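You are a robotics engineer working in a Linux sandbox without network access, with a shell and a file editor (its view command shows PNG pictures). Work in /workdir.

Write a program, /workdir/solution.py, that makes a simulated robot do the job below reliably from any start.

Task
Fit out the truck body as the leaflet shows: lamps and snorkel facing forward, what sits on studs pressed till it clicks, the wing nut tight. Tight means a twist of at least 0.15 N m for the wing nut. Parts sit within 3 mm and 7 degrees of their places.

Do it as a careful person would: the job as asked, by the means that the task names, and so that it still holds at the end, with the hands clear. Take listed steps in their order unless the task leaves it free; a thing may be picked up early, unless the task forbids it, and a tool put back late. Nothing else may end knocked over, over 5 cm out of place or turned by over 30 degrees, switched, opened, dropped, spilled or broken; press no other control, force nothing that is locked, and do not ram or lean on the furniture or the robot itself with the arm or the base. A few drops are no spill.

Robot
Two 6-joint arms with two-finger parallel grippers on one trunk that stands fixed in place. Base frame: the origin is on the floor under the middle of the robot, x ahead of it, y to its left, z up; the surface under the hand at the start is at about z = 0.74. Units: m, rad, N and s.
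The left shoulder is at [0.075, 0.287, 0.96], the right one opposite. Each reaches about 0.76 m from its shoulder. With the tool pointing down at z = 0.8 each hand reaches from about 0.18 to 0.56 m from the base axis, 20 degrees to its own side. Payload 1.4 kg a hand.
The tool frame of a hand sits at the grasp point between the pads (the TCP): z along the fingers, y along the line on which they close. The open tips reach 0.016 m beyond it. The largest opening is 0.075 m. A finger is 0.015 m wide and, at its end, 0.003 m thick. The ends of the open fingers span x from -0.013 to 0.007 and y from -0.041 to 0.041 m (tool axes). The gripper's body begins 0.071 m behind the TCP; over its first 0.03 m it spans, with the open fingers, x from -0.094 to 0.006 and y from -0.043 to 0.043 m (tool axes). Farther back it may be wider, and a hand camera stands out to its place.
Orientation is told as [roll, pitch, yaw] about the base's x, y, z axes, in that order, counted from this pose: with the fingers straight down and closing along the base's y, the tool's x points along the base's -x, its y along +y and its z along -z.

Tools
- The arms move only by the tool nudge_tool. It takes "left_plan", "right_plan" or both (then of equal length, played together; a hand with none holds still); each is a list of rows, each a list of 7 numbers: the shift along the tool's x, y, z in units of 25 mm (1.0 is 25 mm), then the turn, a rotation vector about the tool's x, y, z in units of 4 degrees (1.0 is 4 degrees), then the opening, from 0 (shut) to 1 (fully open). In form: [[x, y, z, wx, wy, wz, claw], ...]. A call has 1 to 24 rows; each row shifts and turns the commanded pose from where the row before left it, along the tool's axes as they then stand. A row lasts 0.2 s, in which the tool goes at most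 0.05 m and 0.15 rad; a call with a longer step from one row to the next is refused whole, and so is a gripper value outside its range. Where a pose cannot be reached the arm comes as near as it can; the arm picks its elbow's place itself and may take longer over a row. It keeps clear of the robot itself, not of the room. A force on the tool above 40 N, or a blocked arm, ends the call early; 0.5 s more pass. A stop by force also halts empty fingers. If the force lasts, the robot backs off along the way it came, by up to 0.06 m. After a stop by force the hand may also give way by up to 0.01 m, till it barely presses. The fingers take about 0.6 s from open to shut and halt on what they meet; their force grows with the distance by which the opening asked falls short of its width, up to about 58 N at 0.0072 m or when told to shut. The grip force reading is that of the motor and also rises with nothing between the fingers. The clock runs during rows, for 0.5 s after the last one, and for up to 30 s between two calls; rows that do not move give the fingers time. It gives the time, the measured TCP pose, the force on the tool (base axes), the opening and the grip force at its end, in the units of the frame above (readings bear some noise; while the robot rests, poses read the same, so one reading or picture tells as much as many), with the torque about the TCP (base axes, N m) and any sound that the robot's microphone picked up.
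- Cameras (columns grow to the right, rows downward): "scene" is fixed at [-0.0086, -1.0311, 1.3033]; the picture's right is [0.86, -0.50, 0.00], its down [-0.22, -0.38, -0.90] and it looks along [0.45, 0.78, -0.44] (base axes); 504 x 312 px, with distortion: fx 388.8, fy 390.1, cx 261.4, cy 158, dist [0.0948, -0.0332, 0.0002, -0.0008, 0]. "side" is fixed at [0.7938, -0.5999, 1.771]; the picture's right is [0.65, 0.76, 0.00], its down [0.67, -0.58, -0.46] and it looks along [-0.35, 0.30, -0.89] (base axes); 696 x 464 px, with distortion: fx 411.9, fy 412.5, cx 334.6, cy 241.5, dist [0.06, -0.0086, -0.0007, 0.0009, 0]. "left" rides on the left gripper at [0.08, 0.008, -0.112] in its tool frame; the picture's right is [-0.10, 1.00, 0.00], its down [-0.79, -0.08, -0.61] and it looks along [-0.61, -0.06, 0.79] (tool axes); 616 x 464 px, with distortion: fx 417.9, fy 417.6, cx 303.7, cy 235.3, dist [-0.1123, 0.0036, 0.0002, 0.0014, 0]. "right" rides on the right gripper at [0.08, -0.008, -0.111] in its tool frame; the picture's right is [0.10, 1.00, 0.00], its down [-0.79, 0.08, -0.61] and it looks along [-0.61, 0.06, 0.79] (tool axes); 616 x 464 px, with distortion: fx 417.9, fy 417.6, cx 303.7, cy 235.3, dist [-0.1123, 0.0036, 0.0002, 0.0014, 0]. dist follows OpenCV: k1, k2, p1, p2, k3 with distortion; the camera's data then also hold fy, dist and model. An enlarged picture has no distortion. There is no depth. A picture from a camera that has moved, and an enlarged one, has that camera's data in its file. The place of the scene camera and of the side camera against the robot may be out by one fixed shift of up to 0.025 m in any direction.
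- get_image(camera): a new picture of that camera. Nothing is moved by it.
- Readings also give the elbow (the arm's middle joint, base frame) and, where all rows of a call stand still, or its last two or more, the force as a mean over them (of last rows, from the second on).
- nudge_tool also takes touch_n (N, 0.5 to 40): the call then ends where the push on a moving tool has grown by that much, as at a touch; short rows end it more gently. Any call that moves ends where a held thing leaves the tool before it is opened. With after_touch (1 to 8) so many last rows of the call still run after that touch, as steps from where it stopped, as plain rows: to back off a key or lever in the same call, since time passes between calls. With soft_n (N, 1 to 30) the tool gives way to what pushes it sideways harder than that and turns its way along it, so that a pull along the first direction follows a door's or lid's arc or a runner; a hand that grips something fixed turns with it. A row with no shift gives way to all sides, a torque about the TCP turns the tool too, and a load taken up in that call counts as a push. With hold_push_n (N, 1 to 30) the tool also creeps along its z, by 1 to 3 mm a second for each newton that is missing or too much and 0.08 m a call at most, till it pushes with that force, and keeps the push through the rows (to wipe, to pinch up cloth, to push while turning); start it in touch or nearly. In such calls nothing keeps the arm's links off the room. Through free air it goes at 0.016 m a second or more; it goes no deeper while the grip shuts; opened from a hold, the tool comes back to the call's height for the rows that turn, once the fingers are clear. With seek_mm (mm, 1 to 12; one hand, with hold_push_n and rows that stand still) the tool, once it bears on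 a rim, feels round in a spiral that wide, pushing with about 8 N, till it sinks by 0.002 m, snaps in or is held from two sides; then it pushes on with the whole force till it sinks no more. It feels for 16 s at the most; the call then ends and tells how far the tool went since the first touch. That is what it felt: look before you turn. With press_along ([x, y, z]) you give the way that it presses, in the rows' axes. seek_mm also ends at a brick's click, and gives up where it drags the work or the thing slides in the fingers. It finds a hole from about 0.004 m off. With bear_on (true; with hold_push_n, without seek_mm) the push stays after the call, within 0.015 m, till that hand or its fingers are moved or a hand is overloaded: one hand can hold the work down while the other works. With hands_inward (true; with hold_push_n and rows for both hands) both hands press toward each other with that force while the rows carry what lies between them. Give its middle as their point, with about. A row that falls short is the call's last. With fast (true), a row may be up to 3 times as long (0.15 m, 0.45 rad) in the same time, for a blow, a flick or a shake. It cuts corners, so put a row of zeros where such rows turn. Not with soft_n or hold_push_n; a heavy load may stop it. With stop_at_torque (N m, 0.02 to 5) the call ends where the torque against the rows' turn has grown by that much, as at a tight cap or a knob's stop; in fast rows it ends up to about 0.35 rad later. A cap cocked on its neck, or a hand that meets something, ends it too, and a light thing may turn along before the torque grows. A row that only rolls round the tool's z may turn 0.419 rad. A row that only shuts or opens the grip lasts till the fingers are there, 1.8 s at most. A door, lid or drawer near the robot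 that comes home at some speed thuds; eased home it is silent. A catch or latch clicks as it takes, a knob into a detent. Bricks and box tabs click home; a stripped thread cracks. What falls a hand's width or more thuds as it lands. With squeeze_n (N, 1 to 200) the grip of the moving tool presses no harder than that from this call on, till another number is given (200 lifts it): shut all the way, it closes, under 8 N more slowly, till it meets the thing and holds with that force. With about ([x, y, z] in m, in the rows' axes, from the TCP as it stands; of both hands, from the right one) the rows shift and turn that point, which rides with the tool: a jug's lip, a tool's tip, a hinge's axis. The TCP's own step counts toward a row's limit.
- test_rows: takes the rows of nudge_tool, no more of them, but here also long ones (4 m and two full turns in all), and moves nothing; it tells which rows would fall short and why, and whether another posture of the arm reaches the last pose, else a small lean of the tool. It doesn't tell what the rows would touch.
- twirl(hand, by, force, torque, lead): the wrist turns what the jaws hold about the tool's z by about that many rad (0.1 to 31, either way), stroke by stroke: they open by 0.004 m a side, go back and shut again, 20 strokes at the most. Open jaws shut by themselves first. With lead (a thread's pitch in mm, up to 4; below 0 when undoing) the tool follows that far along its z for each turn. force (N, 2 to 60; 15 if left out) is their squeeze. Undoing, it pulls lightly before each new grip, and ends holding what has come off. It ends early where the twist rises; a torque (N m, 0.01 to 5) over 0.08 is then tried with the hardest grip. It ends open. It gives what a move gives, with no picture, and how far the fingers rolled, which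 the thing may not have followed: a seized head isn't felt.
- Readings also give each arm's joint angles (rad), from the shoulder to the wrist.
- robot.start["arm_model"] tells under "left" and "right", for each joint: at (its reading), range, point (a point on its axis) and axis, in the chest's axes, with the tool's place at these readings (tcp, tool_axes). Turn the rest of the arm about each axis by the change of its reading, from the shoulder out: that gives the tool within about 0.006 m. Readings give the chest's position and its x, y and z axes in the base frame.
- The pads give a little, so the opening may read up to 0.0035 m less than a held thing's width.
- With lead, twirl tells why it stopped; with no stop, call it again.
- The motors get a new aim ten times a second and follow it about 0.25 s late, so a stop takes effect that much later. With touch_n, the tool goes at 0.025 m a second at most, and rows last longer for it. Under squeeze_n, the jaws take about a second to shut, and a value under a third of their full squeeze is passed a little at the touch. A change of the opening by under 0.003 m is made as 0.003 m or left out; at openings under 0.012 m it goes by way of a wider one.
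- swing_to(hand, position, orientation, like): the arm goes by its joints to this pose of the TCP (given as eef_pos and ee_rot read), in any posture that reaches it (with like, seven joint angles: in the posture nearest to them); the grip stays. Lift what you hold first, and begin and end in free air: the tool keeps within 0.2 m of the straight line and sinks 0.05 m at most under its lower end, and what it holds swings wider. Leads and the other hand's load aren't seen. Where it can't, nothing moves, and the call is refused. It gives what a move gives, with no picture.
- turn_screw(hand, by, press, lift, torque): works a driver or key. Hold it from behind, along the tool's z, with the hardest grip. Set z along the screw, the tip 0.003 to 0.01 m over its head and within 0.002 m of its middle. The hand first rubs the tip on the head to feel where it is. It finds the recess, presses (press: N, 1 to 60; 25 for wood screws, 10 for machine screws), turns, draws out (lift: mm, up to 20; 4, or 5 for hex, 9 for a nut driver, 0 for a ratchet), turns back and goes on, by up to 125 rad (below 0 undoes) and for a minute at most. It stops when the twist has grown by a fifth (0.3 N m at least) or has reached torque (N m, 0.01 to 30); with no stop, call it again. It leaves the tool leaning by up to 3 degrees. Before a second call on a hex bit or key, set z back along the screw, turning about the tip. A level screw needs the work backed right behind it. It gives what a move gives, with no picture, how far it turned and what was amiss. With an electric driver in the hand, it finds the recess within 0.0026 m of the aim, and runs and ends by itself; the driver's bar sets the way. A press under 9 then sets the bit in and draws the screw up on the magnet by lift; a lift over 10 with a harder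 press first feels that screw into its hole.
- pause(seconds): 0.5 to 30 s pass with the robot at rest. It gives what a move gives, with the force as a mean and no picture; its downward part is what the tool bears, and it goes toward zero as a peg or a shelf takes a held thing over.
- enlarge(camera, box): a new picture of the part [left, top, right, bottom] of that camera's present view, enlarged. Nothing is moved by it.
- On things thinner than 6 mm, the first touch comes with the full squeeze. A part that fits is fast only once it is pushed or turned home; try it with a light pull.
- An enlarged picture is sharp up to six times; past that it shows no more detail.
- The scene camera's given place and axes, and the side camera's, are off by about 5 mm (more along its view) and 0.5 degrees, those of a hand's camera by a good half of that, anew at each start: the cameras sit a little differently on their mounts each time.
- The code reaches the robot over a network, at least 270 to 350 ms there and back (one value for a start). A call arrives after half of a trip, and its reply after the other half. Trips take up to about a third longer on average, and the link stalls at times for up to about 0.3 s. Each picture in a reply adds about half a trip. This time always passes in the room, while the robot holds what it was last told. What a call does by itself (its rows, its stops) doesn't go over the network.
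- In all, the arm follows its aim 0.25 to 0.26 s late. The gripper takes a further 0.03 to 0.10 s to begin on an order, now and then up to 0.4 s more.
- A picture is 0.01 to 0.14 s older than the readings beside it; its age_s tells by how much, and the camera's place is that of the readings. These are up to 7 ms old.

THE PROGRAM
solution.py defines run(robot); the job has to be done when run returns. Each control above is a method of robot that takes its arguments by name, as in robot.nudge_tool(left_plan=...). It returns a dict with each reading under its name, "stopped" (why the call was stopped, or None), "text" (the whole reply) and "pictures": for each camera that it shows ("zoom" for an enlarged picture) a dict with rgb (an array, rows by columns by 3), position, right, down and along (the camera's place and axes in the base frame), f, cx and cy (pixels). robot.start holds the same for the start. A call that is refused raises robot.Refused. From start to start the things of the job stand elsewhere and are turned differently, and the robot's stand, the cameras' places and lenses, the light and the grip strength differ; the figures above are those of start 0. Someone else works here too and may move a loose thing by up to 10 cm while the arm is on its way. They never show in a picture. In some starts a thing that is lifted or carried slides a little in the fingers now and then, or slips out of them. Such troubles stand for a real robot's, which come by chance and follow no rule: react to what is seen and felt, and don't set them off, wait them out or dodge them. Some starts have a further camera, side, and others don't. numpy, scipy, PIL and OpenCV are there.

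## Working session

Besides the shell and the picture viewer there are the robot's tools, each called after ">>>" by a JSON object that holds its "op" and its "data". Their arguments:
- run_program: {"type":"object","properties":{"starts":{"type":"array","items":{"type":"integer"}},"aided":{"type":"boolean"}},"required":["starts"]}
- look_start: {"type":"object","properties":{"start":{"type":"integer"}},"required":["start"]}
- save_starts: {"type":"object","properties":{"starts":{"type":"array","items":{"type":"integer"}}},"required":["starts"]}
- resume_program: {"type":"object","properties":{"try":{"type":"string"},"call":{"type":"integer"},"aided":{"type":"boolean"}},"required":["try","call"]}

Start 0 reads:
time_s: 0.0
left_eef_pos: [0.2624, 0.0817, 1.0029]
left_ee_rot: [0.006, -0.016, -0.014]
left_ft_force: [0.1, 0.1, 0.6]
left_moment: [0.0, -0.01, -0.04]
left_width: 0.0751
left_finger_force: 0.1
left_joint angles: [0.733, 0.216, 0.0, 1.492, 1.424, 1.585, 0.719]
left_elbow: [0.117, 0.249, 1.218]
right_eef_pos: [0.3101, -0.2435, 1.0014]
right_ee_rot: [0.012, 0.002, 0.005]
right_ft_force: [0.1, -0.4, -0.6]
right_moment: [0.04, 0.0, 0.0]
right_width: 0.0751
right_finger_force: 0.1
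right_joint angles: [0.183, 0.106, 0.0, 1.63, 1.405, 1.559, 0.18]
right_elbow: [0.107, -0.2911, 1.223]
chest position: [-0.0001, -0.0003, 0.9599]
chest axes: [[1.0, -0.0002, 0.0], [0.0002, 1.0, 0.0], [0.0, 0.0, 1.0]]
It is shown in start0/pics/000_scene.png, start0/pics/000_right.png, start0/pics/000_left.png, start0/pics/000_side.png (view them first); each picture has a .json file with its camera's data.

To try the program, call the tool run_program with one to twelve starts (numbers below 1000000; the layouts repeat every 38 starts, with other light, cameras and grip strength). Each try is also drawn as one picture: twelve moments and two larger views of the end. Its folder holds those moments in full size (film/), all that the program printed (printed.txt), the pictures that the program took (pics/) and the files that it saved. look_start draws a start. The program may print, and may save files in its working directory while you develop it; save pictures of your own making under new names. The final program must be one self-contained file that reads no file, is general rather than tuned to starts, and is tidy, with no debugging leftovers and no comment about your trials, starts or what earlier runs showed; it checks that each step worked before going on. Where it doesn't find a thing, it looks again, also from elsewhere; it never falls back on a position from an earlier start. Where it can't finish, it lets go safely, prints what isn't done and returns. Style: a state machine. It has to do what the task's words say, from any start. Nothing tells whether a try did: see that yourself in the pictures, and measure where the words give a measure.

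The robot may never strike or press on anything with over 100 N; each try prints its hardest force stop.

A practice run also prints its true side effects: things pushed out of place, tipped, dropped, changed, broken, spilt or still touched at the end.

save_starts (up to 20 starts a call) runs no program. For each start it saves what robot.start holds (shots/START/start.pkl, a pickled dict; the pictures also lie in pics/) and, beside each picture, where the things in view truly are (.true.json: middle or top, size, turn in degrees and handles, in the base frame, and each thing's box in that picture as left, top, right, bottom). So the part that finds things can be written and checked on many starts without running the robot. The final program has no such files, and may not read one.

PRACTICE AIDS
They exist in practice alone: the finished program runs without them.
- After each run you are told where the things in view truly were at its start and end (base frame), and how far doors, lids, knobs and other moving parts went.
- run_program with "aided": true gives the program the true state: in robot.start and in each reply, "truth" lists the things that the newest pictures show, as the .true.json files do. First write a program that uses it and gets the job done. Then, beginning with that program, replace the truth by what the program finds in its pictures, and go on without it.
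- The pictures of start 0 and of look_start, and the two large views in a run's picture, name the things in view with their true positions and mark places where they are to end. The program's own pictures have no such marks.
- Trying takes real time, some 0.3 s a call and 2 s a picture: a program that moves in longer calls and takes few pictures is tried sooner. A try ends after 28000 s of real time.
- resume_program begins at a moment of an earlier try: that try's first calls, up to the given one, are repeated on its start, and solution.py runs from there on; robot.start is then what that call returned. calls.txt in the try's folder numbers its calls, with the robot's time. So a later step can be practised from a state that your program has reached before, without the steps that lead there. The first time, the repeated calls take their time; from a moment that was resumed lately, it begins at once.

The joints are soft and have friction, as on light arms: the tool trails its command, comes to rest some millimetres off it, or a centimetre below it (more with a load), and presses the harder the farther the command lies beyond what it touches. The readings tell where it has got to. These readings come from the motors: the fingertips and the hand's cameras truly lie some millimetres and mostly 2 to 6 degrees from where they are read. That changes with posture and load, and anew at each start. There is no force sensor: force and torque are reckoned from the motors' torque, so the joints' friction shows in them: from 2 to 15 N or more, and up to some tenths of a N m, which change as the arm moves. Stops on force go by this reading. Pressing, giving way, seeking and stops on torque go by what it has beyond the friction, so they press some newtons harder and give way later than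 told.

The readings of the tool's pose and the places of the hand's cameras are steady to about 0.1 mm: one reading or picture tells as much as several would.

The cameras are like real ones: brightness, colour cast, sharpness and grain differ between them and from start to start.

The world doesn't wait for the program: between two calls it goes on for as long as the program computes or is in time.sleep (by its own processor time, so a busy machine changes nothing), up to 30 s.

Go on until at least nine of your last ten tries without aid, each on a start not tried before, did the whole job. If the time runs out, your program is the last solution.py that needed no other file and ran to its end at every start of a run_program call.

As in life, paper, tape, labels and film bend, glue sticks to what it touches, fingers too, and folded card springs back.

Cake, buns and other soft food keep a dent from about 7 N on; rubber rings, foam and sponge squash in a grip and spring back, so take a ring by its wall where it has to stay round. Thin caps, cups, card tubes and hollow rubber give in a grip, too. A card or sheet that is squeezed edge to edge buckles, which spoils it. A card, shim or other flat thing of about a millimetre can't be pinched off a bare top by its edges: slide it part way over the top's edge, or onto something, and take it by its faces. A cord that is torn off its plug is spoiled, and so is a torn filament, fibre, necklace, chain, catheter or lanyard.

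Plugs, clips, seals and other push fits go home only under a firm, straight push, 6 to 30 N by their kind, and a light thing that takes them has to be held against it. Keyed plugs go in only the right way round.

```bash
cd /workdir; ls -laR . | head -60; nproc; free -g; python3 -V; python3 -c "import cv2, scipy, numpy; print(cv2.__version__, scipy.__version__, numpy.__version__)"; pip list 2>/dev/null | head -80
```

```text
.:
total 16
drwxr-xr-x  4 agent agent 4096 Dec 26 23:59 .
drwxr-xr-x 22 root  root  4096 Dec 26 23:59 ..
drwxr-xr-x  2 agent agent 4096 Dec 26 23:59 pics
drwxr-xr-x  3 agent agent 4096 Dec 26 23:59 start0

./pics:
total 8
drwxr-xr-x 2 agent agent 4096 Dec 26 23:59 .
drwxr-xr-x 4 agent agent 4096 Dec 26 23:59 ..

./start0:
total 12
drwxr-xr-x 3 agent agent 4096 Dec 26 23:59 .
drwxr-xr-x 4 agent agent 4096 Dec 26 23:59 ..
drwxr-xr-x 2 agent agent 4096 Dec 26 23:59 pics

./start0/pics:
total 1480
drwxr-xr-x 2 agent agent   4096 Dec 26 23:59 .
drwxr-xr-x 3 agent agent   4096 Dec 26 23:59 ..
-rw-r--r-- 1 agent agent    276 Jan  1  1970 000_left.json
-rw-r--r-- 1 agent agent 389217 Jan  1  1970 000_left.png
-rw-r--r-- 1 agent agent    274 Jan  1  1970 000_right.json
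-rw-r--r-- 1 agent agent 410238 Jan  1  1970 000_right.png
-rw-r--r-- 1 agent agent    277 Jan  1  1970 000_scene.json
-rw-r--r-- 1 agent agent 219290 Jan  1  1970 000_scene.png
-rw-r--r-- 1 agent agent    273 Jan  1  1970 000_side.json
-rw-r--r-- 1 agent agent 460776 Jan  1  1970 000_side.png
2
               total        used        free      shared  buff/cache   available
Mem:               3           0           3           0           0           3
Swap:              0           0           0
Python 3.13.15
4.12.0 1.16.1 2.3.5
```

View /workdir/start0/pics/000_scene.png

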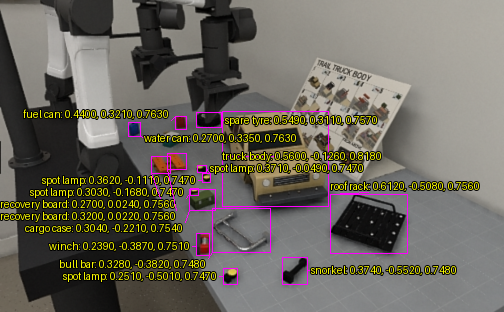

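View /workdir/start0/pics/000_right.png

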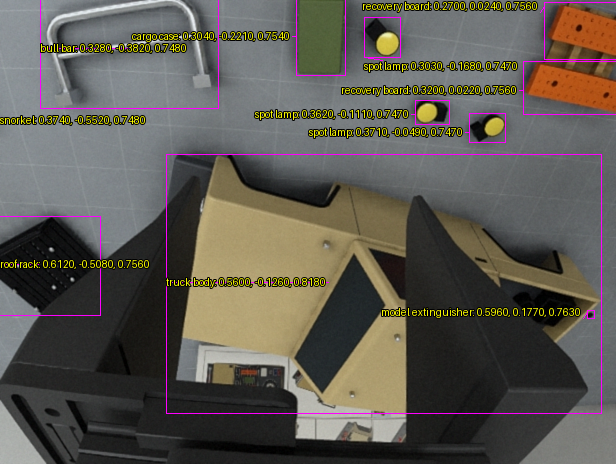

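View /workdir/start0/pics/000_left.png

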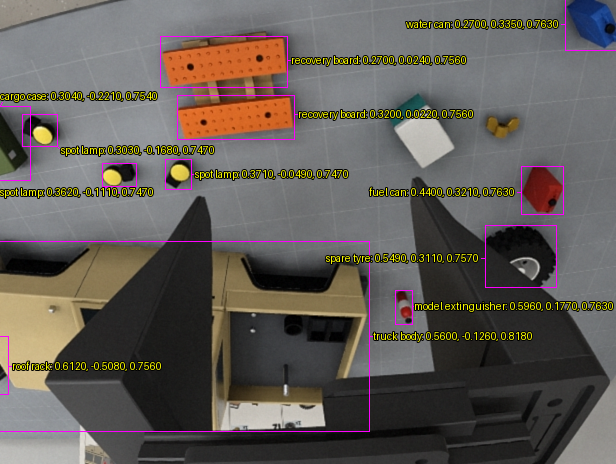

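View /workdir/start0/pics/000_side.png

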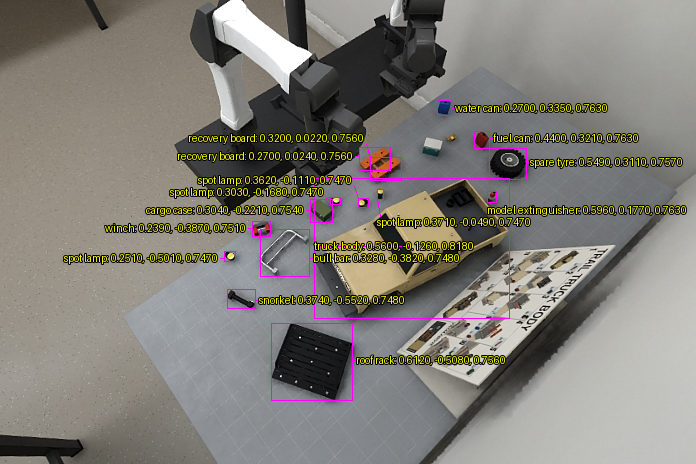

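>>> {"op": "save_starts", "data": {"starts": [0,1,2,3,4,5,6,7,8,9,10,11,12,13,14,15,16,17,18,19]}}

```text
shots/0: start.pkl, pics/000_scene.true.json, pics/000_right.true.json, pics/000_left.true.json, pics/000_side.true.json
shots/1: start.pkl, pics/000_scene.true.json, pics/000_right.true.json, pics/000_left.true.json, pics/000_side.true.json
shots/2: start.pkl, pics/000_scene.true.json, pics/000_right.true.json, pics/000_left.true.json, pics/000_side.true.json
shots/3: start.pkl, pics/000_scene.true.json, pics/000_right.true.json, pics/000_left.true.json, pics/000_side.true.json
shots/4: start.pkl, pics/000_scene.true.json, pics/000_right.true.json, pics/000_left.true.json, pics/000_side.true.json
shots/5: start.pkl, pics/000_scene.true.json, pics/000_right.true.json, pics/000_left.true.json, pics/000_side.true.json
shots/6: start.pkl, pics/000_scene.true.json, pics/000_right.true.json, pics/000_left.true.json, pics/000_side.true.json
shots/7: start.pkl, pics/000_scene.true.json, pics/000_right.true.json, pics/000_left.true.json, pics/000_side.true.json
shots/8: start.pkl, pics/000_scene.true.json, pics/000_right.true.json, pics/000_left.true.json, pics/000_side.true.json
shots/9: start.pkl, pics/000_scene.true.json, pics/000_right.true.json, pics/000_left.true.json, pics/000_side.true.json
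shots/10: start.pkl, pics/000_scene.true.json, pics/000_right.true.json, pics/000_left.true.json, pics/000_side.true.json
shots/11: start.pkl, pics/000_scene.true.json, pics/000_right.true.json, pics/000_left.true.json, pics/000_side.true.json
shots/12: start.pkl, pics/000_scene.true.json, pics/000_right.true.json, pics/000_left.true.json, pics/000_side.true.json
shots/13: start.pkl, pics/000_scene.true.json, pics/000_right.true.json, pics/000_left.true.json, pics/000_side.true.json
shots/14: start.pkl, pics/000_scene.true.json, pics/000_right.true.json, pics/000_left.true.json, pics/000_side.true.json
shots/15: start.pkl, pics/000_scene.true.json, pics/000_right.true.json, pics/000_left.true.json, pics/000_side.true.json
shots/16: start.pkl, pics/000_scene.true.json, pics/000_right.true.json, pics/000_left.true.json, pics/000_side.true.json
shots/17: start.pkl, pics/000_scene.true.json, pics/000_right.true.json, pics/000_left.true.json, pics/000_side.true.json
shots/18: start.pkl, pics/000_scene.true.json, pics/000_right.true.json, pics/000_left.true.json, pics/000_side.true.json
shots/19: start.pkl, pics/000_scene.true.json, pics/000_right.true.json, pics/000_left.true.json, pics/000_side.true.json
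```

```bash
cd /workdir; cat start0/pics/*.json; ls -R shots | head -40; cat shots/0/pics/*side*.true.json
```

```text
{"position": [0.1801, 0.0898, 1.1133], "right": [0.1127, 0.9936, 0.0074], "down": [0.7756, -0.0926, 0.6244], "along": [0.621, -0.0647, -0.7811], "f": 417.9, "cx": 303.7, "cy": 235.3, "fy": 417.6, "dist": [-0.1123, 0.0036, 0.0002, 0.0014, 0], "model": "radial", "age_s": 0.094}{"position": [0.23, -0.2536, 1.1135], "right": [-0.1011, 0.9948, 0.0128], "down": [0.7871, 0.0722, 0.6125], "along": [0.6084, 0.072, -0.7904], "f": 417.9, "cx": 303.7, "cy": 235.3, "fy": 417.6, "dist": [-0.1123, 0.0036, 0.0002, 0.0014, 0], "model": "radial", "age_s": 0.099}{"position": [-0.0086, -1.0311, 1.3033], "right": [0.8636, -0.5042, 0.0], "down": [-0.222, -0.3802, -0.8979], "along": [0.4527, 0.7754, -0.4403], "f": 388.8, "cx": 261.4, "cy": 158.0, "fy": 390.1, "dist": [0.0948, -0.0332, 0.0002, -0.0008, 0], "model": "radial", "age_s": 0.11}{"position": [0.7938, -0.5999, 1.771], "right": [0.6528, 0.7576, 0.0], "down": [0.6712, -0.5783, -0.4637], "along": [-0.3513, 0.3027, -0.886], "f": 411.9, "cx": 334.6, "cy": 241.5, "fy": 412.5, "dist": [0.06, -0.0086, -0.0007, 0.0009, 0], "model": "radial", "age_s": 0.112}shots:
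0
1
10
11
12
13
14
15
16
17
18
19
2
3
4
5
6
7
8
9

shots/0:
pics
start.pkl

shots/0/pics:
000_left.json
000_left.png
000_left.true.json
000_right.json
000_right.png
000_right.true.json
000_scene.json
000_scene.png
000_scene.true.json
000_side.json
000_side.png
000_side.true.json

{"time_s": 0.0, "things": [{"name": "truck body", "centre": [0.56, -0.126, 0.818], "size": [0.486, 0.19, 0.156], "yaw": -104.0, "tilt": 0, "foot_top_z": [0.74, 0.896], "box": [314, 178, 509, 318]}, {"name": "fuel can", "centre": [0.44, 0.321, 0.763], "size": [0.016, 0.034, 0.046], "yaw": -100.0, "tilt": 0, "foot_top_z": [0.74, 0.786], "box": [474, 131, 489, 148]}, {"name": "water can", "centre": [0.27, 0.335, 0.763], "size": [0.016, 0.034, 0.046], "yaw": -54.0, "tilt": 0, "foot_top_z": [0.74, 0.786], "box": [437, 100, 451, 115]}, {"name": "model extinguisher", "centre": [0.596, 0.177, 0.763], "size": [0.014, 0.014, 0.047], "yaw": -40.0, "tilt": 0, "foot_top_z": [0.74, 0.787], "box": [487, 191, 496, 202]}, {"name": "spare tyre", "centre": [0.549, 0.311, 0.757], "size": [0.094, 0.094, 0.034], "yaw": -94.0, "tilt": 0, "foot_top_z": [0.74, 0.774], "box": [489, 148, 526, 179]}, {"name": "roof rack", "centre": [0.612, -0.508, 0.756], "size": [0.137, 0.16, 0.032], "yaw": -59.0, "tilt": 0, "foot_top_z": [0.74, 0.772], "box": [271, 323, 352, 400]}, {"name": "spot lamp", "centre": [0.303, -0.168, 0.747], "size": [0.014, 0.02, 0.029], "yaw": -122.0, "tilt": 90, "foot_top_z": [0.74, 0.754], "box": [330, 197, 340, 204]}, {"name": "spot lamp", "centre": [0.371, -0.049, 0.747], "size": [0.014, 0.02, 0.029], "yaw": -43.0, "tilt": 90, "foot_top_z": [0.74, 0.754], "box": [377, 189, 383, 199]}, {"name": "spot lamp", "centre": [0.251, -0.501, 0.747], "size": [0.014, 0.02, 0.029], "yaw": -157.0, "tilt": 90, "foot_top_z":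 [0.74, 0.754], "box": [224, 251, 235, 261]}, {"name": "spot lamp", "centre": [0.362, -0.111, 0.747], "size": [0.014, 0.02, 0.029], "yaw": 95.0, "tilt": 90, "foot_top_z": [0.74, 0.754], "box": [358, 198, 368, 207]}, {"name": "recovery board", "centre": [0.27, 0.024, 0.756], "size": [0.1, 0.028, 0.008], "yaw": -92.0, "tilt": 0, "foot_top_z": [0.752, 0.76], "box": [359, 147, 390, 170]}, {"name": "recovery board", "centre": [0.32, 0.022, 0.756], "size": [0.1, 0.028, 0.008], "yaw": -92.0, "tilt": 0, "foot_top_z": [0.752, 0.76], "box": [370, 157, 401, 180]}, {"name": "cargo case", "centre": [0.304, -0.221, 0.754], "size": [0.057, 0.035, 0.028], "yaw": 5.0, "tilt": 0, "foot_top_z": [0.74, 0.768], "box": [310, 199, 332, 222]}, {"name": "snorkel", "centre": [0.374, -0.552, 0.748], "size": [0.02, 0.018, 0.071], "yaw": 111.0, "tilt": 93, "foot_top_z": [0.737, 0.759], "box": [227, 289, 255, 308]}, {"name": "winch", "centre": [0.239, -0.387, 0.751], "size": [0.022, 0.046, 0.027], "yaw": -24.0, "tilt": 93, "foot_top_z": [0.739, 0.762], "box": [252, 221, 270, 236]}, {"name": "bull bar", "centre": [0.328, -0.382, 0.748], "size": [0.022, 0.138, 0.076], "yaw": -170.0, "tilt": 96, "foot_top_z": [0.733, 0.763], "box": [260, 229, 309, 276]}]}
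```

>>> {"op": "save_starts", "data": {"starts": [20,21,22,23,24,25,26,27,28,29,30,31,32,33,34,35,36,37]}}

```text
shots/20: start.pkl, pics/000_scene.true.json, pics/000_right.true.json, pics/000_left.true.json, pics/000_side.true.json
shots/21: start.pkl, pics/000_scene.true.json, pics/000_right.true.json, pics/000_left.true.json, pics/000_side.true.json
shots/22: start.pkl, pics/000_scene.true.json, pics/000_right.true.json, pics/000_left.true.json, pics/000_side.true.json
shots/23: start.pkl, pics/000_scene.true.json, pics/000_right.true.json, pics/000_left.true.json, pics/000_side.true.json
shots/24: start.pkl, pics/000_scene.true.json, pics/000_right.true.json, pics/000_left.true.json, pics/000_side.true.json
shots/25: start.pkl, pics/000_scene.true.json, pics/000_right.true.json, pics/000_left.true.json, pics/000_side.true.json
shots/26: start.pkl, pics/000_scene.true.json, pics/000_right.true.json, pics/000_left.true.json, pics/000_side.true.json
shots/27: start.pkl, pics/000_scene.true.json, pics/000_right.true.json, pics/000_left.true.json, pics/000_side.true.json
shots/28: start.pkl, pics/000_scene.true.json, pics/000_right.true.json, pics/000_left.true.json, pics/000_side.true.json
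shots/29: start.pkl, pics/000_scene.true.json, pics/000_right.true.json, pics/000_left.true.json, pics/000_side.true.json
shots/30: start.pkl, pics/000_scene.true.json, pics/000_right.true.json, pics/000_left.true.json, pics/000_side.true.json
shots/31: start.pkl, pics/000_scene.true.json, pics/000_right.true.json, pics/000_left.true.json, pics/000_side.true.json
shots/32: start.pkl, pics/000_scene.true.json, pics/000_right.true.json, pics/000_left.true.json, pics/000_side.true.json
shots/33: start.pkl, pics/000_scene.true.json, pics/000_right.true.json, pics/000_left.true.json, pics/000_side.true.json
shots/34: start.pkl, pics/000_scene.true.json, pics/000_right.true.json, pics/000_left.true.json, pics/000_side.true.json
shots/35: start.pkl, pics/000_scene.true.json, pics/000_right.true.json, pics/000_left.true.json, pics/000_side.true.json
shots/36: start.pkl, pics/000_scene.true.json, pics/000_right.true.json, pics/000_left.true.json, pics/000_side.true.json
shots/37: start.pkl, pics/000_scene.true.json, pics/000_right.true.json, pics/000_left.true.json, pics/000_side.true.json
```

```bash
cd /workdir; python3 -c "
import pickle,pprint
s=pickle.load(open('shots/0/start.pkl','rb'))
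for k,v in s.items():
    if k=='pictures':
        for c,p in v.items(): print(c,{a:(b if a!='rgb' else b.shape) for a,b in p.items()})
    else: print(k); pprint.pprint(v,width=200)
"
cat > solution.py <<'E'
import numpy as np
from PIL import Image
def run(robot):
    r=robot.enlarge(camera='scene',box=[275,45,425,185])
    print(r['text'])
    r=robot.enlarge(camera='side',box=[390,235,630,400])
    r=robot.enlarge(camera='scene',box=[305,55,365,105])
    r=robot.enlarge(camera='scene',box=[355,65,415,115])
    r=robot.enlarge(camera='scene',box=[215,105,335,215])
    r=robot.enlarge(camera='side',box=[310,175,510,320])
    r=robot.enlarge(camera='side',box=[410,170,510,250])
    r=robot.enlarge(camera='side',box=[310,240,410,320])
    r=robot.enlarge(camera='side',box=[260,320,360,405])
    r=robot.enlarge(camera='side',box=[215,215,315,315])
    r=robot.enlarge(camera='side',box=[305,140,405,225])
    r=robot.enlarge(camera='side',box=[415,95,535,185])
    print(r['pictures']['zoom'].keys())
    print(robot.start.get('truth'))
E
```

```text
stopped
None
text
('time_s: 0.0\n'
 'left_eef_pos: [0.2624, 0.0817, 1.0029]\n'
 'left_ee_rot: [0.006, -0.016, -0.014]\n'
 'left_ft_force: [0.1, 0.1, 0.6]\n'
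 'left_moment: [0.0, -0.01, -0.04]\n'
 'left_width: 0.0751\n'
 'left_finger_force: 0.1\n'
 'left_joint angles: [0.733, 0.216, 0.0, 1.492, 1.424, 1.585, 0.719]\n'
 'left_elbow: [0.117, 0.249, 1.218]\n'
 'right_eef_pos: [0.3101, -0.2435, 1.0014]\n'
 'right_ee_rot: [0.012, 0.002, 0.005]\n'
 'right_ft_force: [0.1, -0.4, -0.6]\n'
 'right_moment: [0.04, 0.0, 0.0]\n'
 'right_width: 0.0751\n'
 'right_finger_force: 0.1\n'
 'right_joint angles: [0.183, 0.106, 0.0, 1.63, 1.405, 1.559, 0.18]\n'
 'right_elbow: [0.107, -0.2911, 1.223]\n'
 'chest position: [-0.0001, -0.0003, 0.9599]\n'
 'chest axes: [[1.0, -0.0002, 0.0], [0.0002, 1.0, 0.0], [0.0, 0.0, 1.0]]')
time_s
0.0
left_eef_pos
[0.2624, 0.0817, 1.0029]
left_ee_rot
[0.006, -0.016, -0.014]
left_ft_force
[0.1, 0.1, 0.6]
left_moment
[0.0, -0.01, -0.04]
left_width
0.0751
left_finger_force
0.1
left_joint angles
[0.733, 0.216, 0.0, 1.492, 1.424, 1.585, 0.719]
left_elbow
[0.117, 0.249, 1.218]
right_eef_pos
[0.3101, -0.2435, 1.0014]
right_ee_rot
[0.012, 0.002, 0.005]
right_ft_force
[0.1, -0.4, -0.6]
right_moment
[0.04, 0.0, 0.0]
right_width
0.0751
right_finger_force
0.1
right_joint angles
[0.183, 0.106, 0.0, 1.63, 1.405, 1.559, 0.18]
right_elbow
[0.107, -0.2911, 1.223]
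chest position
[-0.0001, -0.0003, 0.9599]
chest axes
[[1.0, -0.0002, 0.0], [0.0002, 1.0, 0.0], [0.0, 0.0, 1.0]]
scene {'position': array([-0.0086, -1.0311,  1.3033]), 'right': array([ 0.8636, -0.5042,  0.    ]), 'down': array([-0.222 , -0.3802, -0.8979]), 'along': array([ 0.4527,  0.7754, -0.4403]), 'f': 388.8, 'cx': 261.4, 'cy': 158.0, 'fy': 390.1, 'dist': array([ 0.0948, -0.0332,  0.0002, -0.0008,  0.    ]), 'model': 'radial', 'age_s': 0.11, 'rgb': (312, 504, 3)}
right {'position': array([ 0.23  , -0.2536,  1.1135]), 'right': array([-0.1011,  0.9948,  0.0128]), 'down': array([0.7871, 0.0722, 0.6125]), 'along': array([ 0.6084,  0.072 , -0.7904]), 'f': 417.9, 'cx': 303.7, 'cy': 235.3, 'fy': 417.6, 'dist': array([-0.1123,  0.0036,  0.0002,  0.0014,  0.    ]), 'model': 'radial', 'age_s': 0.099, 'rgb': (464, 616, 3)}
left {'position': array([0.1801, 0.0898, 1.1133]), 'right': array([0.1127, 0.9936, 0.0074]), 'down': array([ 0.7756, -0.0926,  0.6244]), 'along': array([ 0.621 , -0.0647, -0.7811]), 'f': 417.9, 'cx': 303.7, 'cy': 235.3, 'fy': 417.6, 'dist': array([-0.1123,  0.0036,  0.0002,  0.0014,  0.    ]), 'model': 'radial', 'age_s': 0.094, 'rgb': (464, 616, 3)}
side {'position': array([ 0.7938, -0.5999,  1.771 ]), 'right': array([0.6528, 0.7576, 0.    ]), 'down': array([ 0.6712, -0.5783, -0.4637]), 'along': array([-0.3513,  0.3027, -0.886 ]), 'f': 411.9, 'cx': 334.6, 'cy': 241.5, 'fy': 412.5, 'dist': array([ 0.06  , -0.0086, -0.0007,  0.0009,  0.    ]), 'model': 'radial', 'age_s': 0.112, 'rgb': (464, 696, 3)}
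arm_model
{'left': {'at': [0.73269, 0.21625, 0.0, 1.49243, 1.42419, 1.58441, 0.71873],
          'axis': [[0.0, 0.0, -1.0], [0.6689, 0.7433, 0.0], [0.0, 0.0, 0.0], [0.6689, 0.7433, 0.0], [0.6689, 0.7433, 0.0], [0.7433, -0.6689, 0.0087], [-0.0156, -0.0043, 0.9999]],
          'point': [[0.06, 0.3, -0.0409], [0.0749, 0.2866, 0.0], [0.0749, 0.2866, 0.0], [0.117, 0.2487, 0.2578], [0.3035, 0.0809, 0.2836], [0.3333, 0.054, 0.2099], [0.3045, 0.0806, 0.1743]],
          'range': [[-2.58309, 3.01942], [-1.53589, 2.05949], [0.0, 0.0], [0.03491, 3.05433], [-1.53589, 1.53589], [0.03491, 3.10669], [-2.05949, 2.05949]],
          'slides': [False, False, False, False, False, False, False],
          'tcp': [0.2626, 0.0818, 0.0426],
          'tool_axes': [[-0.9998, 0.0141, -0.0155], [0.014, 0.9999, 0.0045], [0.0156, 0.0043, -0.9999]]},
 'right': {'at': [0.18413, 0.10594, 0.0, 1.62944, 1.40534, 1.5591, 0.1789],
           'axis': [[0.0, 0.0, 1.0], [-0.1831, 0.9831, 0.0], [0.0, 0.0, 0.0], [-0.1831, 0.9831, 0.0], [-0.1831, 0.9831, 0.0], [-0.9831, -0.1831, -0.0009], [-0.0013, 0.0117, -0.9999]],
           'point': [[0.06, -0.3, -0.0409], [0.0797, -0.2963, 0.0], [0.0797, -0.2963, 0.0], [0.1071, -0.2912, 0.2625], [0.3544, -0.2452, 0.2816], [0.3933, -0.2379, 0.2076], [0.3544, -0.2448, 0.1723]],
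           'range': [[-2.58309, 3.01942], [-1.53589, 2.05949], [0.0, 0.0], [0.03491, 3.05433], [-1.53589, 1.53589], [0.03491, 3.10669], [-2.05949, 2.05949]],
           'slides': [False, False, False, False, False, False, False],
           'tcp': [0.3102, -0.2435, 0.0414],
           'tool_axes': [[-1.0, -0.0052, 0.0012], [-0.0052, 0.9999, 0.0117], [-0.0013, 0.0117, -0.9999]]}}
```

>>> {"op": "run_program", "data": {"starts": [0], "aided": true}}

```text
start 0: the program ran to its end; ended at 6 s after 12 calls; force stops 0; side effects: none; picture: runs/003_start0/film.png
truly, at the start (base frame, m): truck body middle [0.56, -0.126, 0.818], turned -104.0 degrees; fuel can middle [0.44, 0.321, 0.763], turned -100.0 degrees; water can middle [0.27, 0.335, 0.763], turned -54.0 degrees; model extinguisher middle [0.596, 0.177, 0.763], turned -40.0 degrees; spare tyre middle [0.549, 0.311, 0.757], turned -94.0 degrees; roof rack middle [0.612, -0.508, 0.756], turned -59.0 degrees; spot lamp middle [0.303, -0.168, 0.747], turned -122.0 degrees; spot lamp middle [0.371, -0.049, 0.747], turned -43.0 degrees; spot lamp middle [0.251, -0.501, 0.747], turned -157.0 degrees; spot lamp middle [0.362, -0.111, 0.747], turned 95.0 degrees; recovery board middle [0.27, 0.024, 0.756], turned -92.0 degrees; recovery board middle [0.32, 0.022, 0.756], turned -92.0 degrees; cargo case middle [0.304, -0.221, 0.754], turned 5.0 degrees; snorkel middle [0.374, -0.552, 0.748], turned 111.0 degrees; winch middle [0.239, -0.387, 0.751], turned -24.0 degrees; bull bar middle [0.328, -0.382, 0.748], turned -170.0 degrees
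truly, at the end (base frame, m): truck body middle [0.56, -0.126, 0.818], turned -104.0 degrees; fuel can middle [0.44, 0.321, 0.763], turned -100.0 degrees; water can middle [0.27, 0.335, 0.763], turned -54.0 degrees; model extinguisher middle [0.596, 0.177, 0.763], turned -40.0 degrees; spare tyre middle [0.549, 0.311, 0.757], turned -94.0 degrees; roof rack middle [0.612, -0.508, 0.756], turned -59.0 degrees; spot lamp middle [0.303, -0.168, 0.747], turned -122.0 degrees; spot lamp middle [0.371, -0.049, 0.747], turned -43.0 degrees; spot lamp middle [0.251, -0.501, 0.747], turned -157.0 degrees; spot lamp middle [0.362, -0.111, 0.747], turned 95.0 degrees; recovery board middle [0.27, 0.024, 0.756], turned -92.0 degrees; recovery board middle [0.32, 0.022, 0.756], turned -92.0 degrees; cargo case middle [0.304, -0.221, 0.754], turned 5.0 degrees; snorkel middle [0.374, -0.552, 0.748], turned 111.0 degrees; winch middle [0.239, -0.387, 0.751], turned -24.0 degrees; bull bar middle [0.328, -0.382, 0.748], turned -170.0 degrees
2.25 times; it has an f, cx and cy of its own
dict_keys(['position', 'right', 'down', 'along', 'f', 'cx', 'cy', 'age_s', 'rgb'])
[{'name': 'truck body', 'centre': [0.56, -0.126, 0.818], 'size': [0.486, 0.19, 0.156], 'yaw': -104.0, 'tilt': 0, 'foot_top_z': [0.74, 0.896]}, {'name': 'fuel can', 'centre': [0.44, 0.321, 0.763], 'size': [0.016, 0.034, 0.046], 'yaw': -100.0, 'tilt': 0, 'foot_top_z': [0.74, 0.786]}, {'name': 'water can', 'centre': [0.27, 0.335, 0.763], 'size': [0.016, 0.034, 0.046], 'yaw': -54.0, 'tilt': 0, 'foot_top_z': [0.74, 0.786]}, {'name': 'model extinguisher', 'centre': [0.596, 0.177, 0.763], 'size': [0.014, 0.014, 0.047], 'yaw': -40.0, 'tilt': 0, 'foot_top_z': [0.74, 0.787]}, {'name': 'spare tyre', 'centre': [0.549, 0.311, 0.757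], 'size': [0.094, 0.094, 0.034], 'yaw': -94.0, 'tilt': 0, 'foot_top_z': [0.74, 0.774]}, {'name': 'roof rack', 'centre': [0.612, -0.508, 0.756], 'size': [0.137, 0.16, 0.032], 'yaw': -59.0, 'tilt': 0, 'foot_top_z': [0.74, 0.772]}, {'name': 'spot lamp', 'centre': [0.303, -0.168, 0.747], 'size': [0.014, 0.02, 0.029], 'yaw': -122.0, 'tilt': 90, 'foot_top_z': [0.74, 0.754]}, {'name': 'spot lamp', 'centre': [0.371, -0.049, 0.747], 'size': [0.014, 0.02, 0.029], 'yaw': -43.0, 'tilt': 90, 'foot_top_z': [0.74, 0.754]}, {'name': 'spot lamp', 'centre': [0.251, -0.501, 0.747], 'size': [0.014, 0.02, 0.029], 'yaw': -157.0, 'tilt': 90, 'foot_top_z': [0.74, 0.754]}, {'name': 'spot lamp', 'centre': [0.362, -0.111, 0.747], 'size': [0.014, 0.02, 0.029], 'yaw': 95.0, 'tilt': 90, 'foot_top_z': [0.74, 0.754]}, {'name': 'recovery board', 'centre': [0.27, 0.024, 0.756], 'size': [0.1, 0.028, 0.008], 'yaw': -92.0, 'tilt': 0, 'foot_top_z': [0.752, 0.76]}, {'name': 'recovery board', 'centre': [0.32, 0.022, 0.756], 'size': [0.1, 0.028, 0.008], 'yaw': -92.0, 'tilt': 0, 'foot_top_z': [0.752, 0.76]}, {'name': 'cargo case', 'centre': [0.304, -0.221, 0.754], 'size': [0.057, 0.035, 0.028], 'yaw': 5.0, 'tilt': 0, 'foot_top_z': [0.74, 0.768]}, {'name': 'snorkel', 'centre': [0.374, -0.552, 0.748], 'size': [0.02, 0.018, 0.071], 'yaw': 111.0, 'tilt': 93, 'foot_top_z': [0.737, 0.759]}, {'name': 'winch', 'centre': [0.239, -0.387, 0.751], 'size': [0.022, 0.046, 0.027], 'yaw': -24.0, 'tilt': 93, 'foot_top_z': [0.739, 0.762]}, {'name': 'bull bar', 'centre': [0.328, -0.382, 0.748], 'size': [0.022, 0.138, 0.076], 'yaw': -170.0, 'tilt': 96, 'foot_top_z': [0.733, 0.763]}]
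```

```bash
cd /workdir; ls -R runs/003_start0; cat runs/003_start0/calls.txt; python3 -c "
from PIL import Image; import glob
for f in sorted(glob.glob('runs/003_start0/pics/*.png')): print(f, Image.open(f).size)"
```

```text
runs/003_start0:
calls.txt
film
film.png
pics
printed.txt
solution.py

runs/003_start0/film:
00_0s.png
01_0s.png
02_0s.png
03_5s.png
04_5s.png
05_5s.png
06_5s.png
07_5s.png
08_5s.png
09_6s.png
10_6s.png
11_6s.png

runs/003_start0/pics:
000_left.json
000_left.png
000_right.json
000_right.png
000_scene.json
000_scene.png
000_side.json
000_side.png
001_zoom.json
001_zoom.png
002_zoom.json
002_zoom.png
003_zoom.json
003_zoom.png
004_zoom.json
004_zoom.png
005_zoom.json
005_zoom.png
006_zoom.json
006_zoom.png
007_zoom.json
007_zoom.png
008_zoom.json
008_zoom.png
009_zoom.json
009_zoom.png
010_zoom.json
010_zoom.png
011_zoom.json
011_zoom.png
013_zoom.json
013_zoom.png
1 0.2 s enlarge
2 0.7 s enlarge
3 1.2 s enlarge
4 1.6 s enlarge
5 2.2 s enlarge
6 2.6 s enlarge
7 3.1 s enlarge
8 3.6 s enlarge
9 4.1 s enlarge
10 4.7 s enlarge
11 5.2 s enlarge
12 5.7 s enlarge
runs/003_start0/pics/000_left.png (616, 464)
runs/003_start0/pics/000_right.png (616, 464)
runs/003_start0/pics/000_scene.png (504, 312)
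runs/003_start0/pics/000_side.png (696, 464)
runs/003_start0/pics/001_zoom.png (504, 313)
runs/003_start0/pics/002_zoom.png (696, 460)
runs/003_start0/pics/003_zoom.png (504, 313)
runs/003_start0/pics/004_zoom.png (504, 313)
runs/003_start0/pics/005_zoom.png (504, 313)
runs/003_start0/pics/006_zoom.png (696, 460)
runs/003_start0/pics/007_zoom.png (696, 460)
runs/003_start0/pics/008_zoom.png (696, 460)
runs/003_start0/pics/009_zoom.png (696, 460)
runs/003_start0/pics/010_zoom.png (696, 460)
runs/003_start0/pics/011_zoom.png (696, 460)
runs/003_start0/pics/013_zoom.png (696, 460)
```

View /workdir/runs/003_start0/film.png

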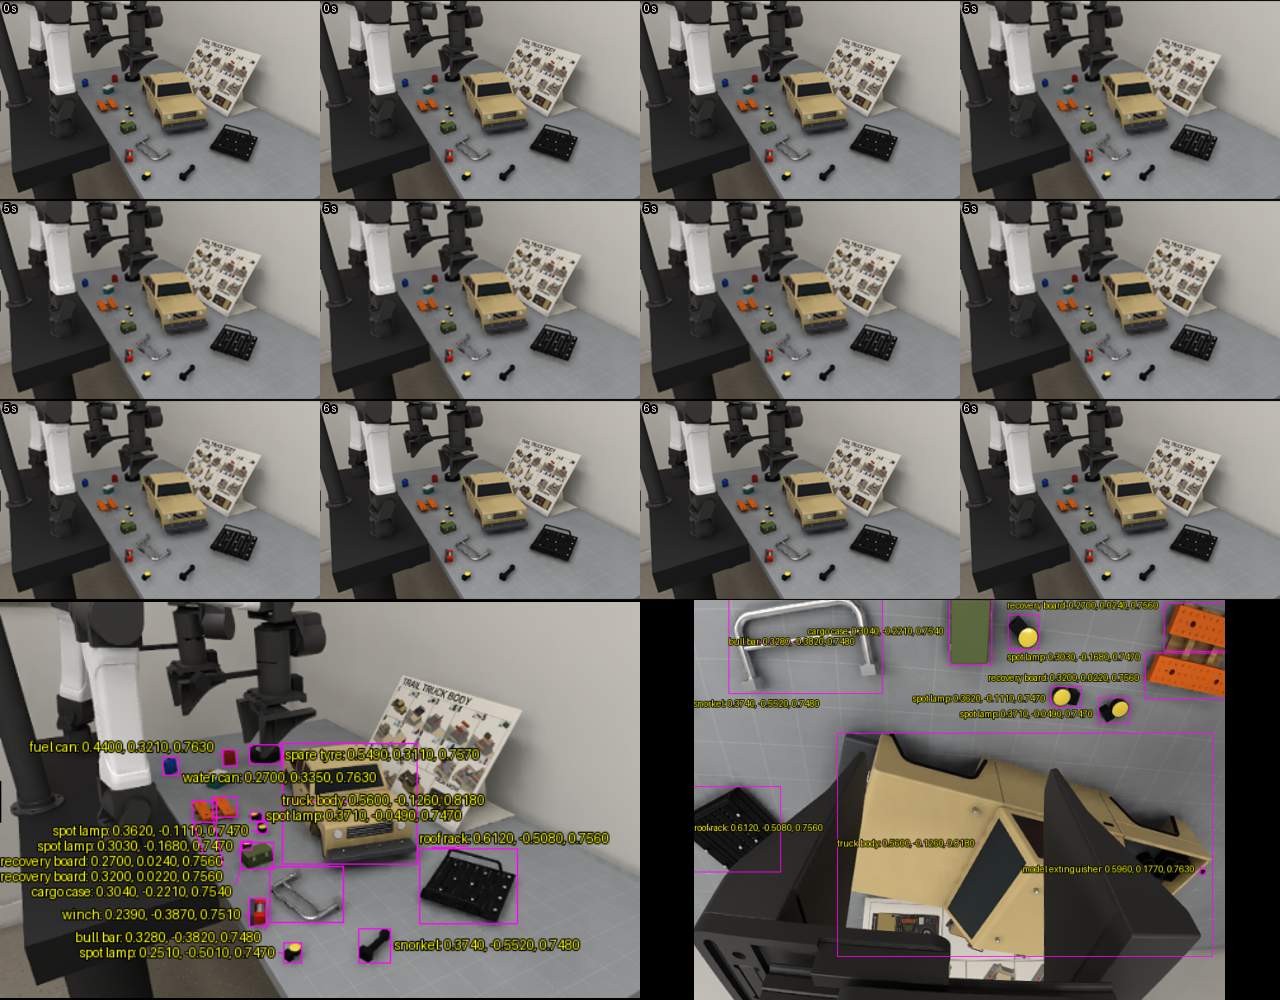

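```bash
cd /workdir; mkdir -p tmp; cat > mont.py <<'E'
import sys
from PIL import Image, ImageDraw
def mont(files,out,cols=2,scale=1.0,label=True):
    ims=[Image.open(f).convert('RGB') for f in files]
    ims=[i.resize((int(i.width*scale),int(i.height*scale)),Image.LANCZOS) for i in ims]
    w=max(i.width for i in ims);h=max(i.height for i in ims)
    rows=(len(ims)+cols-1)//cols
    M=Image.new('RGB',(w*cols,h*rows))
    for k,i in enumerate(ims):
        M.paste(i,(k%cols*w,k//cols*h))
        if label: ImageDraw.Draw(M).text((k%cols*w+3,k//cols*h+3),'/'.join(files[k].split('/')[-3:]).replace('pics/',''),fill=(255,0,255))
    M.save(out)
if __name__=='__main__':
    mont(sys.argv[4:],sys.argv[1],int(sys.argv[2]),float(sys.argv[3]))
E
P=runs/003_start0/pics; python3 mont.py tmp/a.png 2 1.4 $P/001_zoom.png $P/003_zoom.png $P/004_zoom.png $P/005_zoom.png;  python3 mont.py tmp/b.png 2 1 $P/002_zoom.png $P/007_zoom.png $P/008_zoom.png $P/009_zoom.png $P/010_zoom.png $P/011_zoom.png
```

```text
(no output)
```

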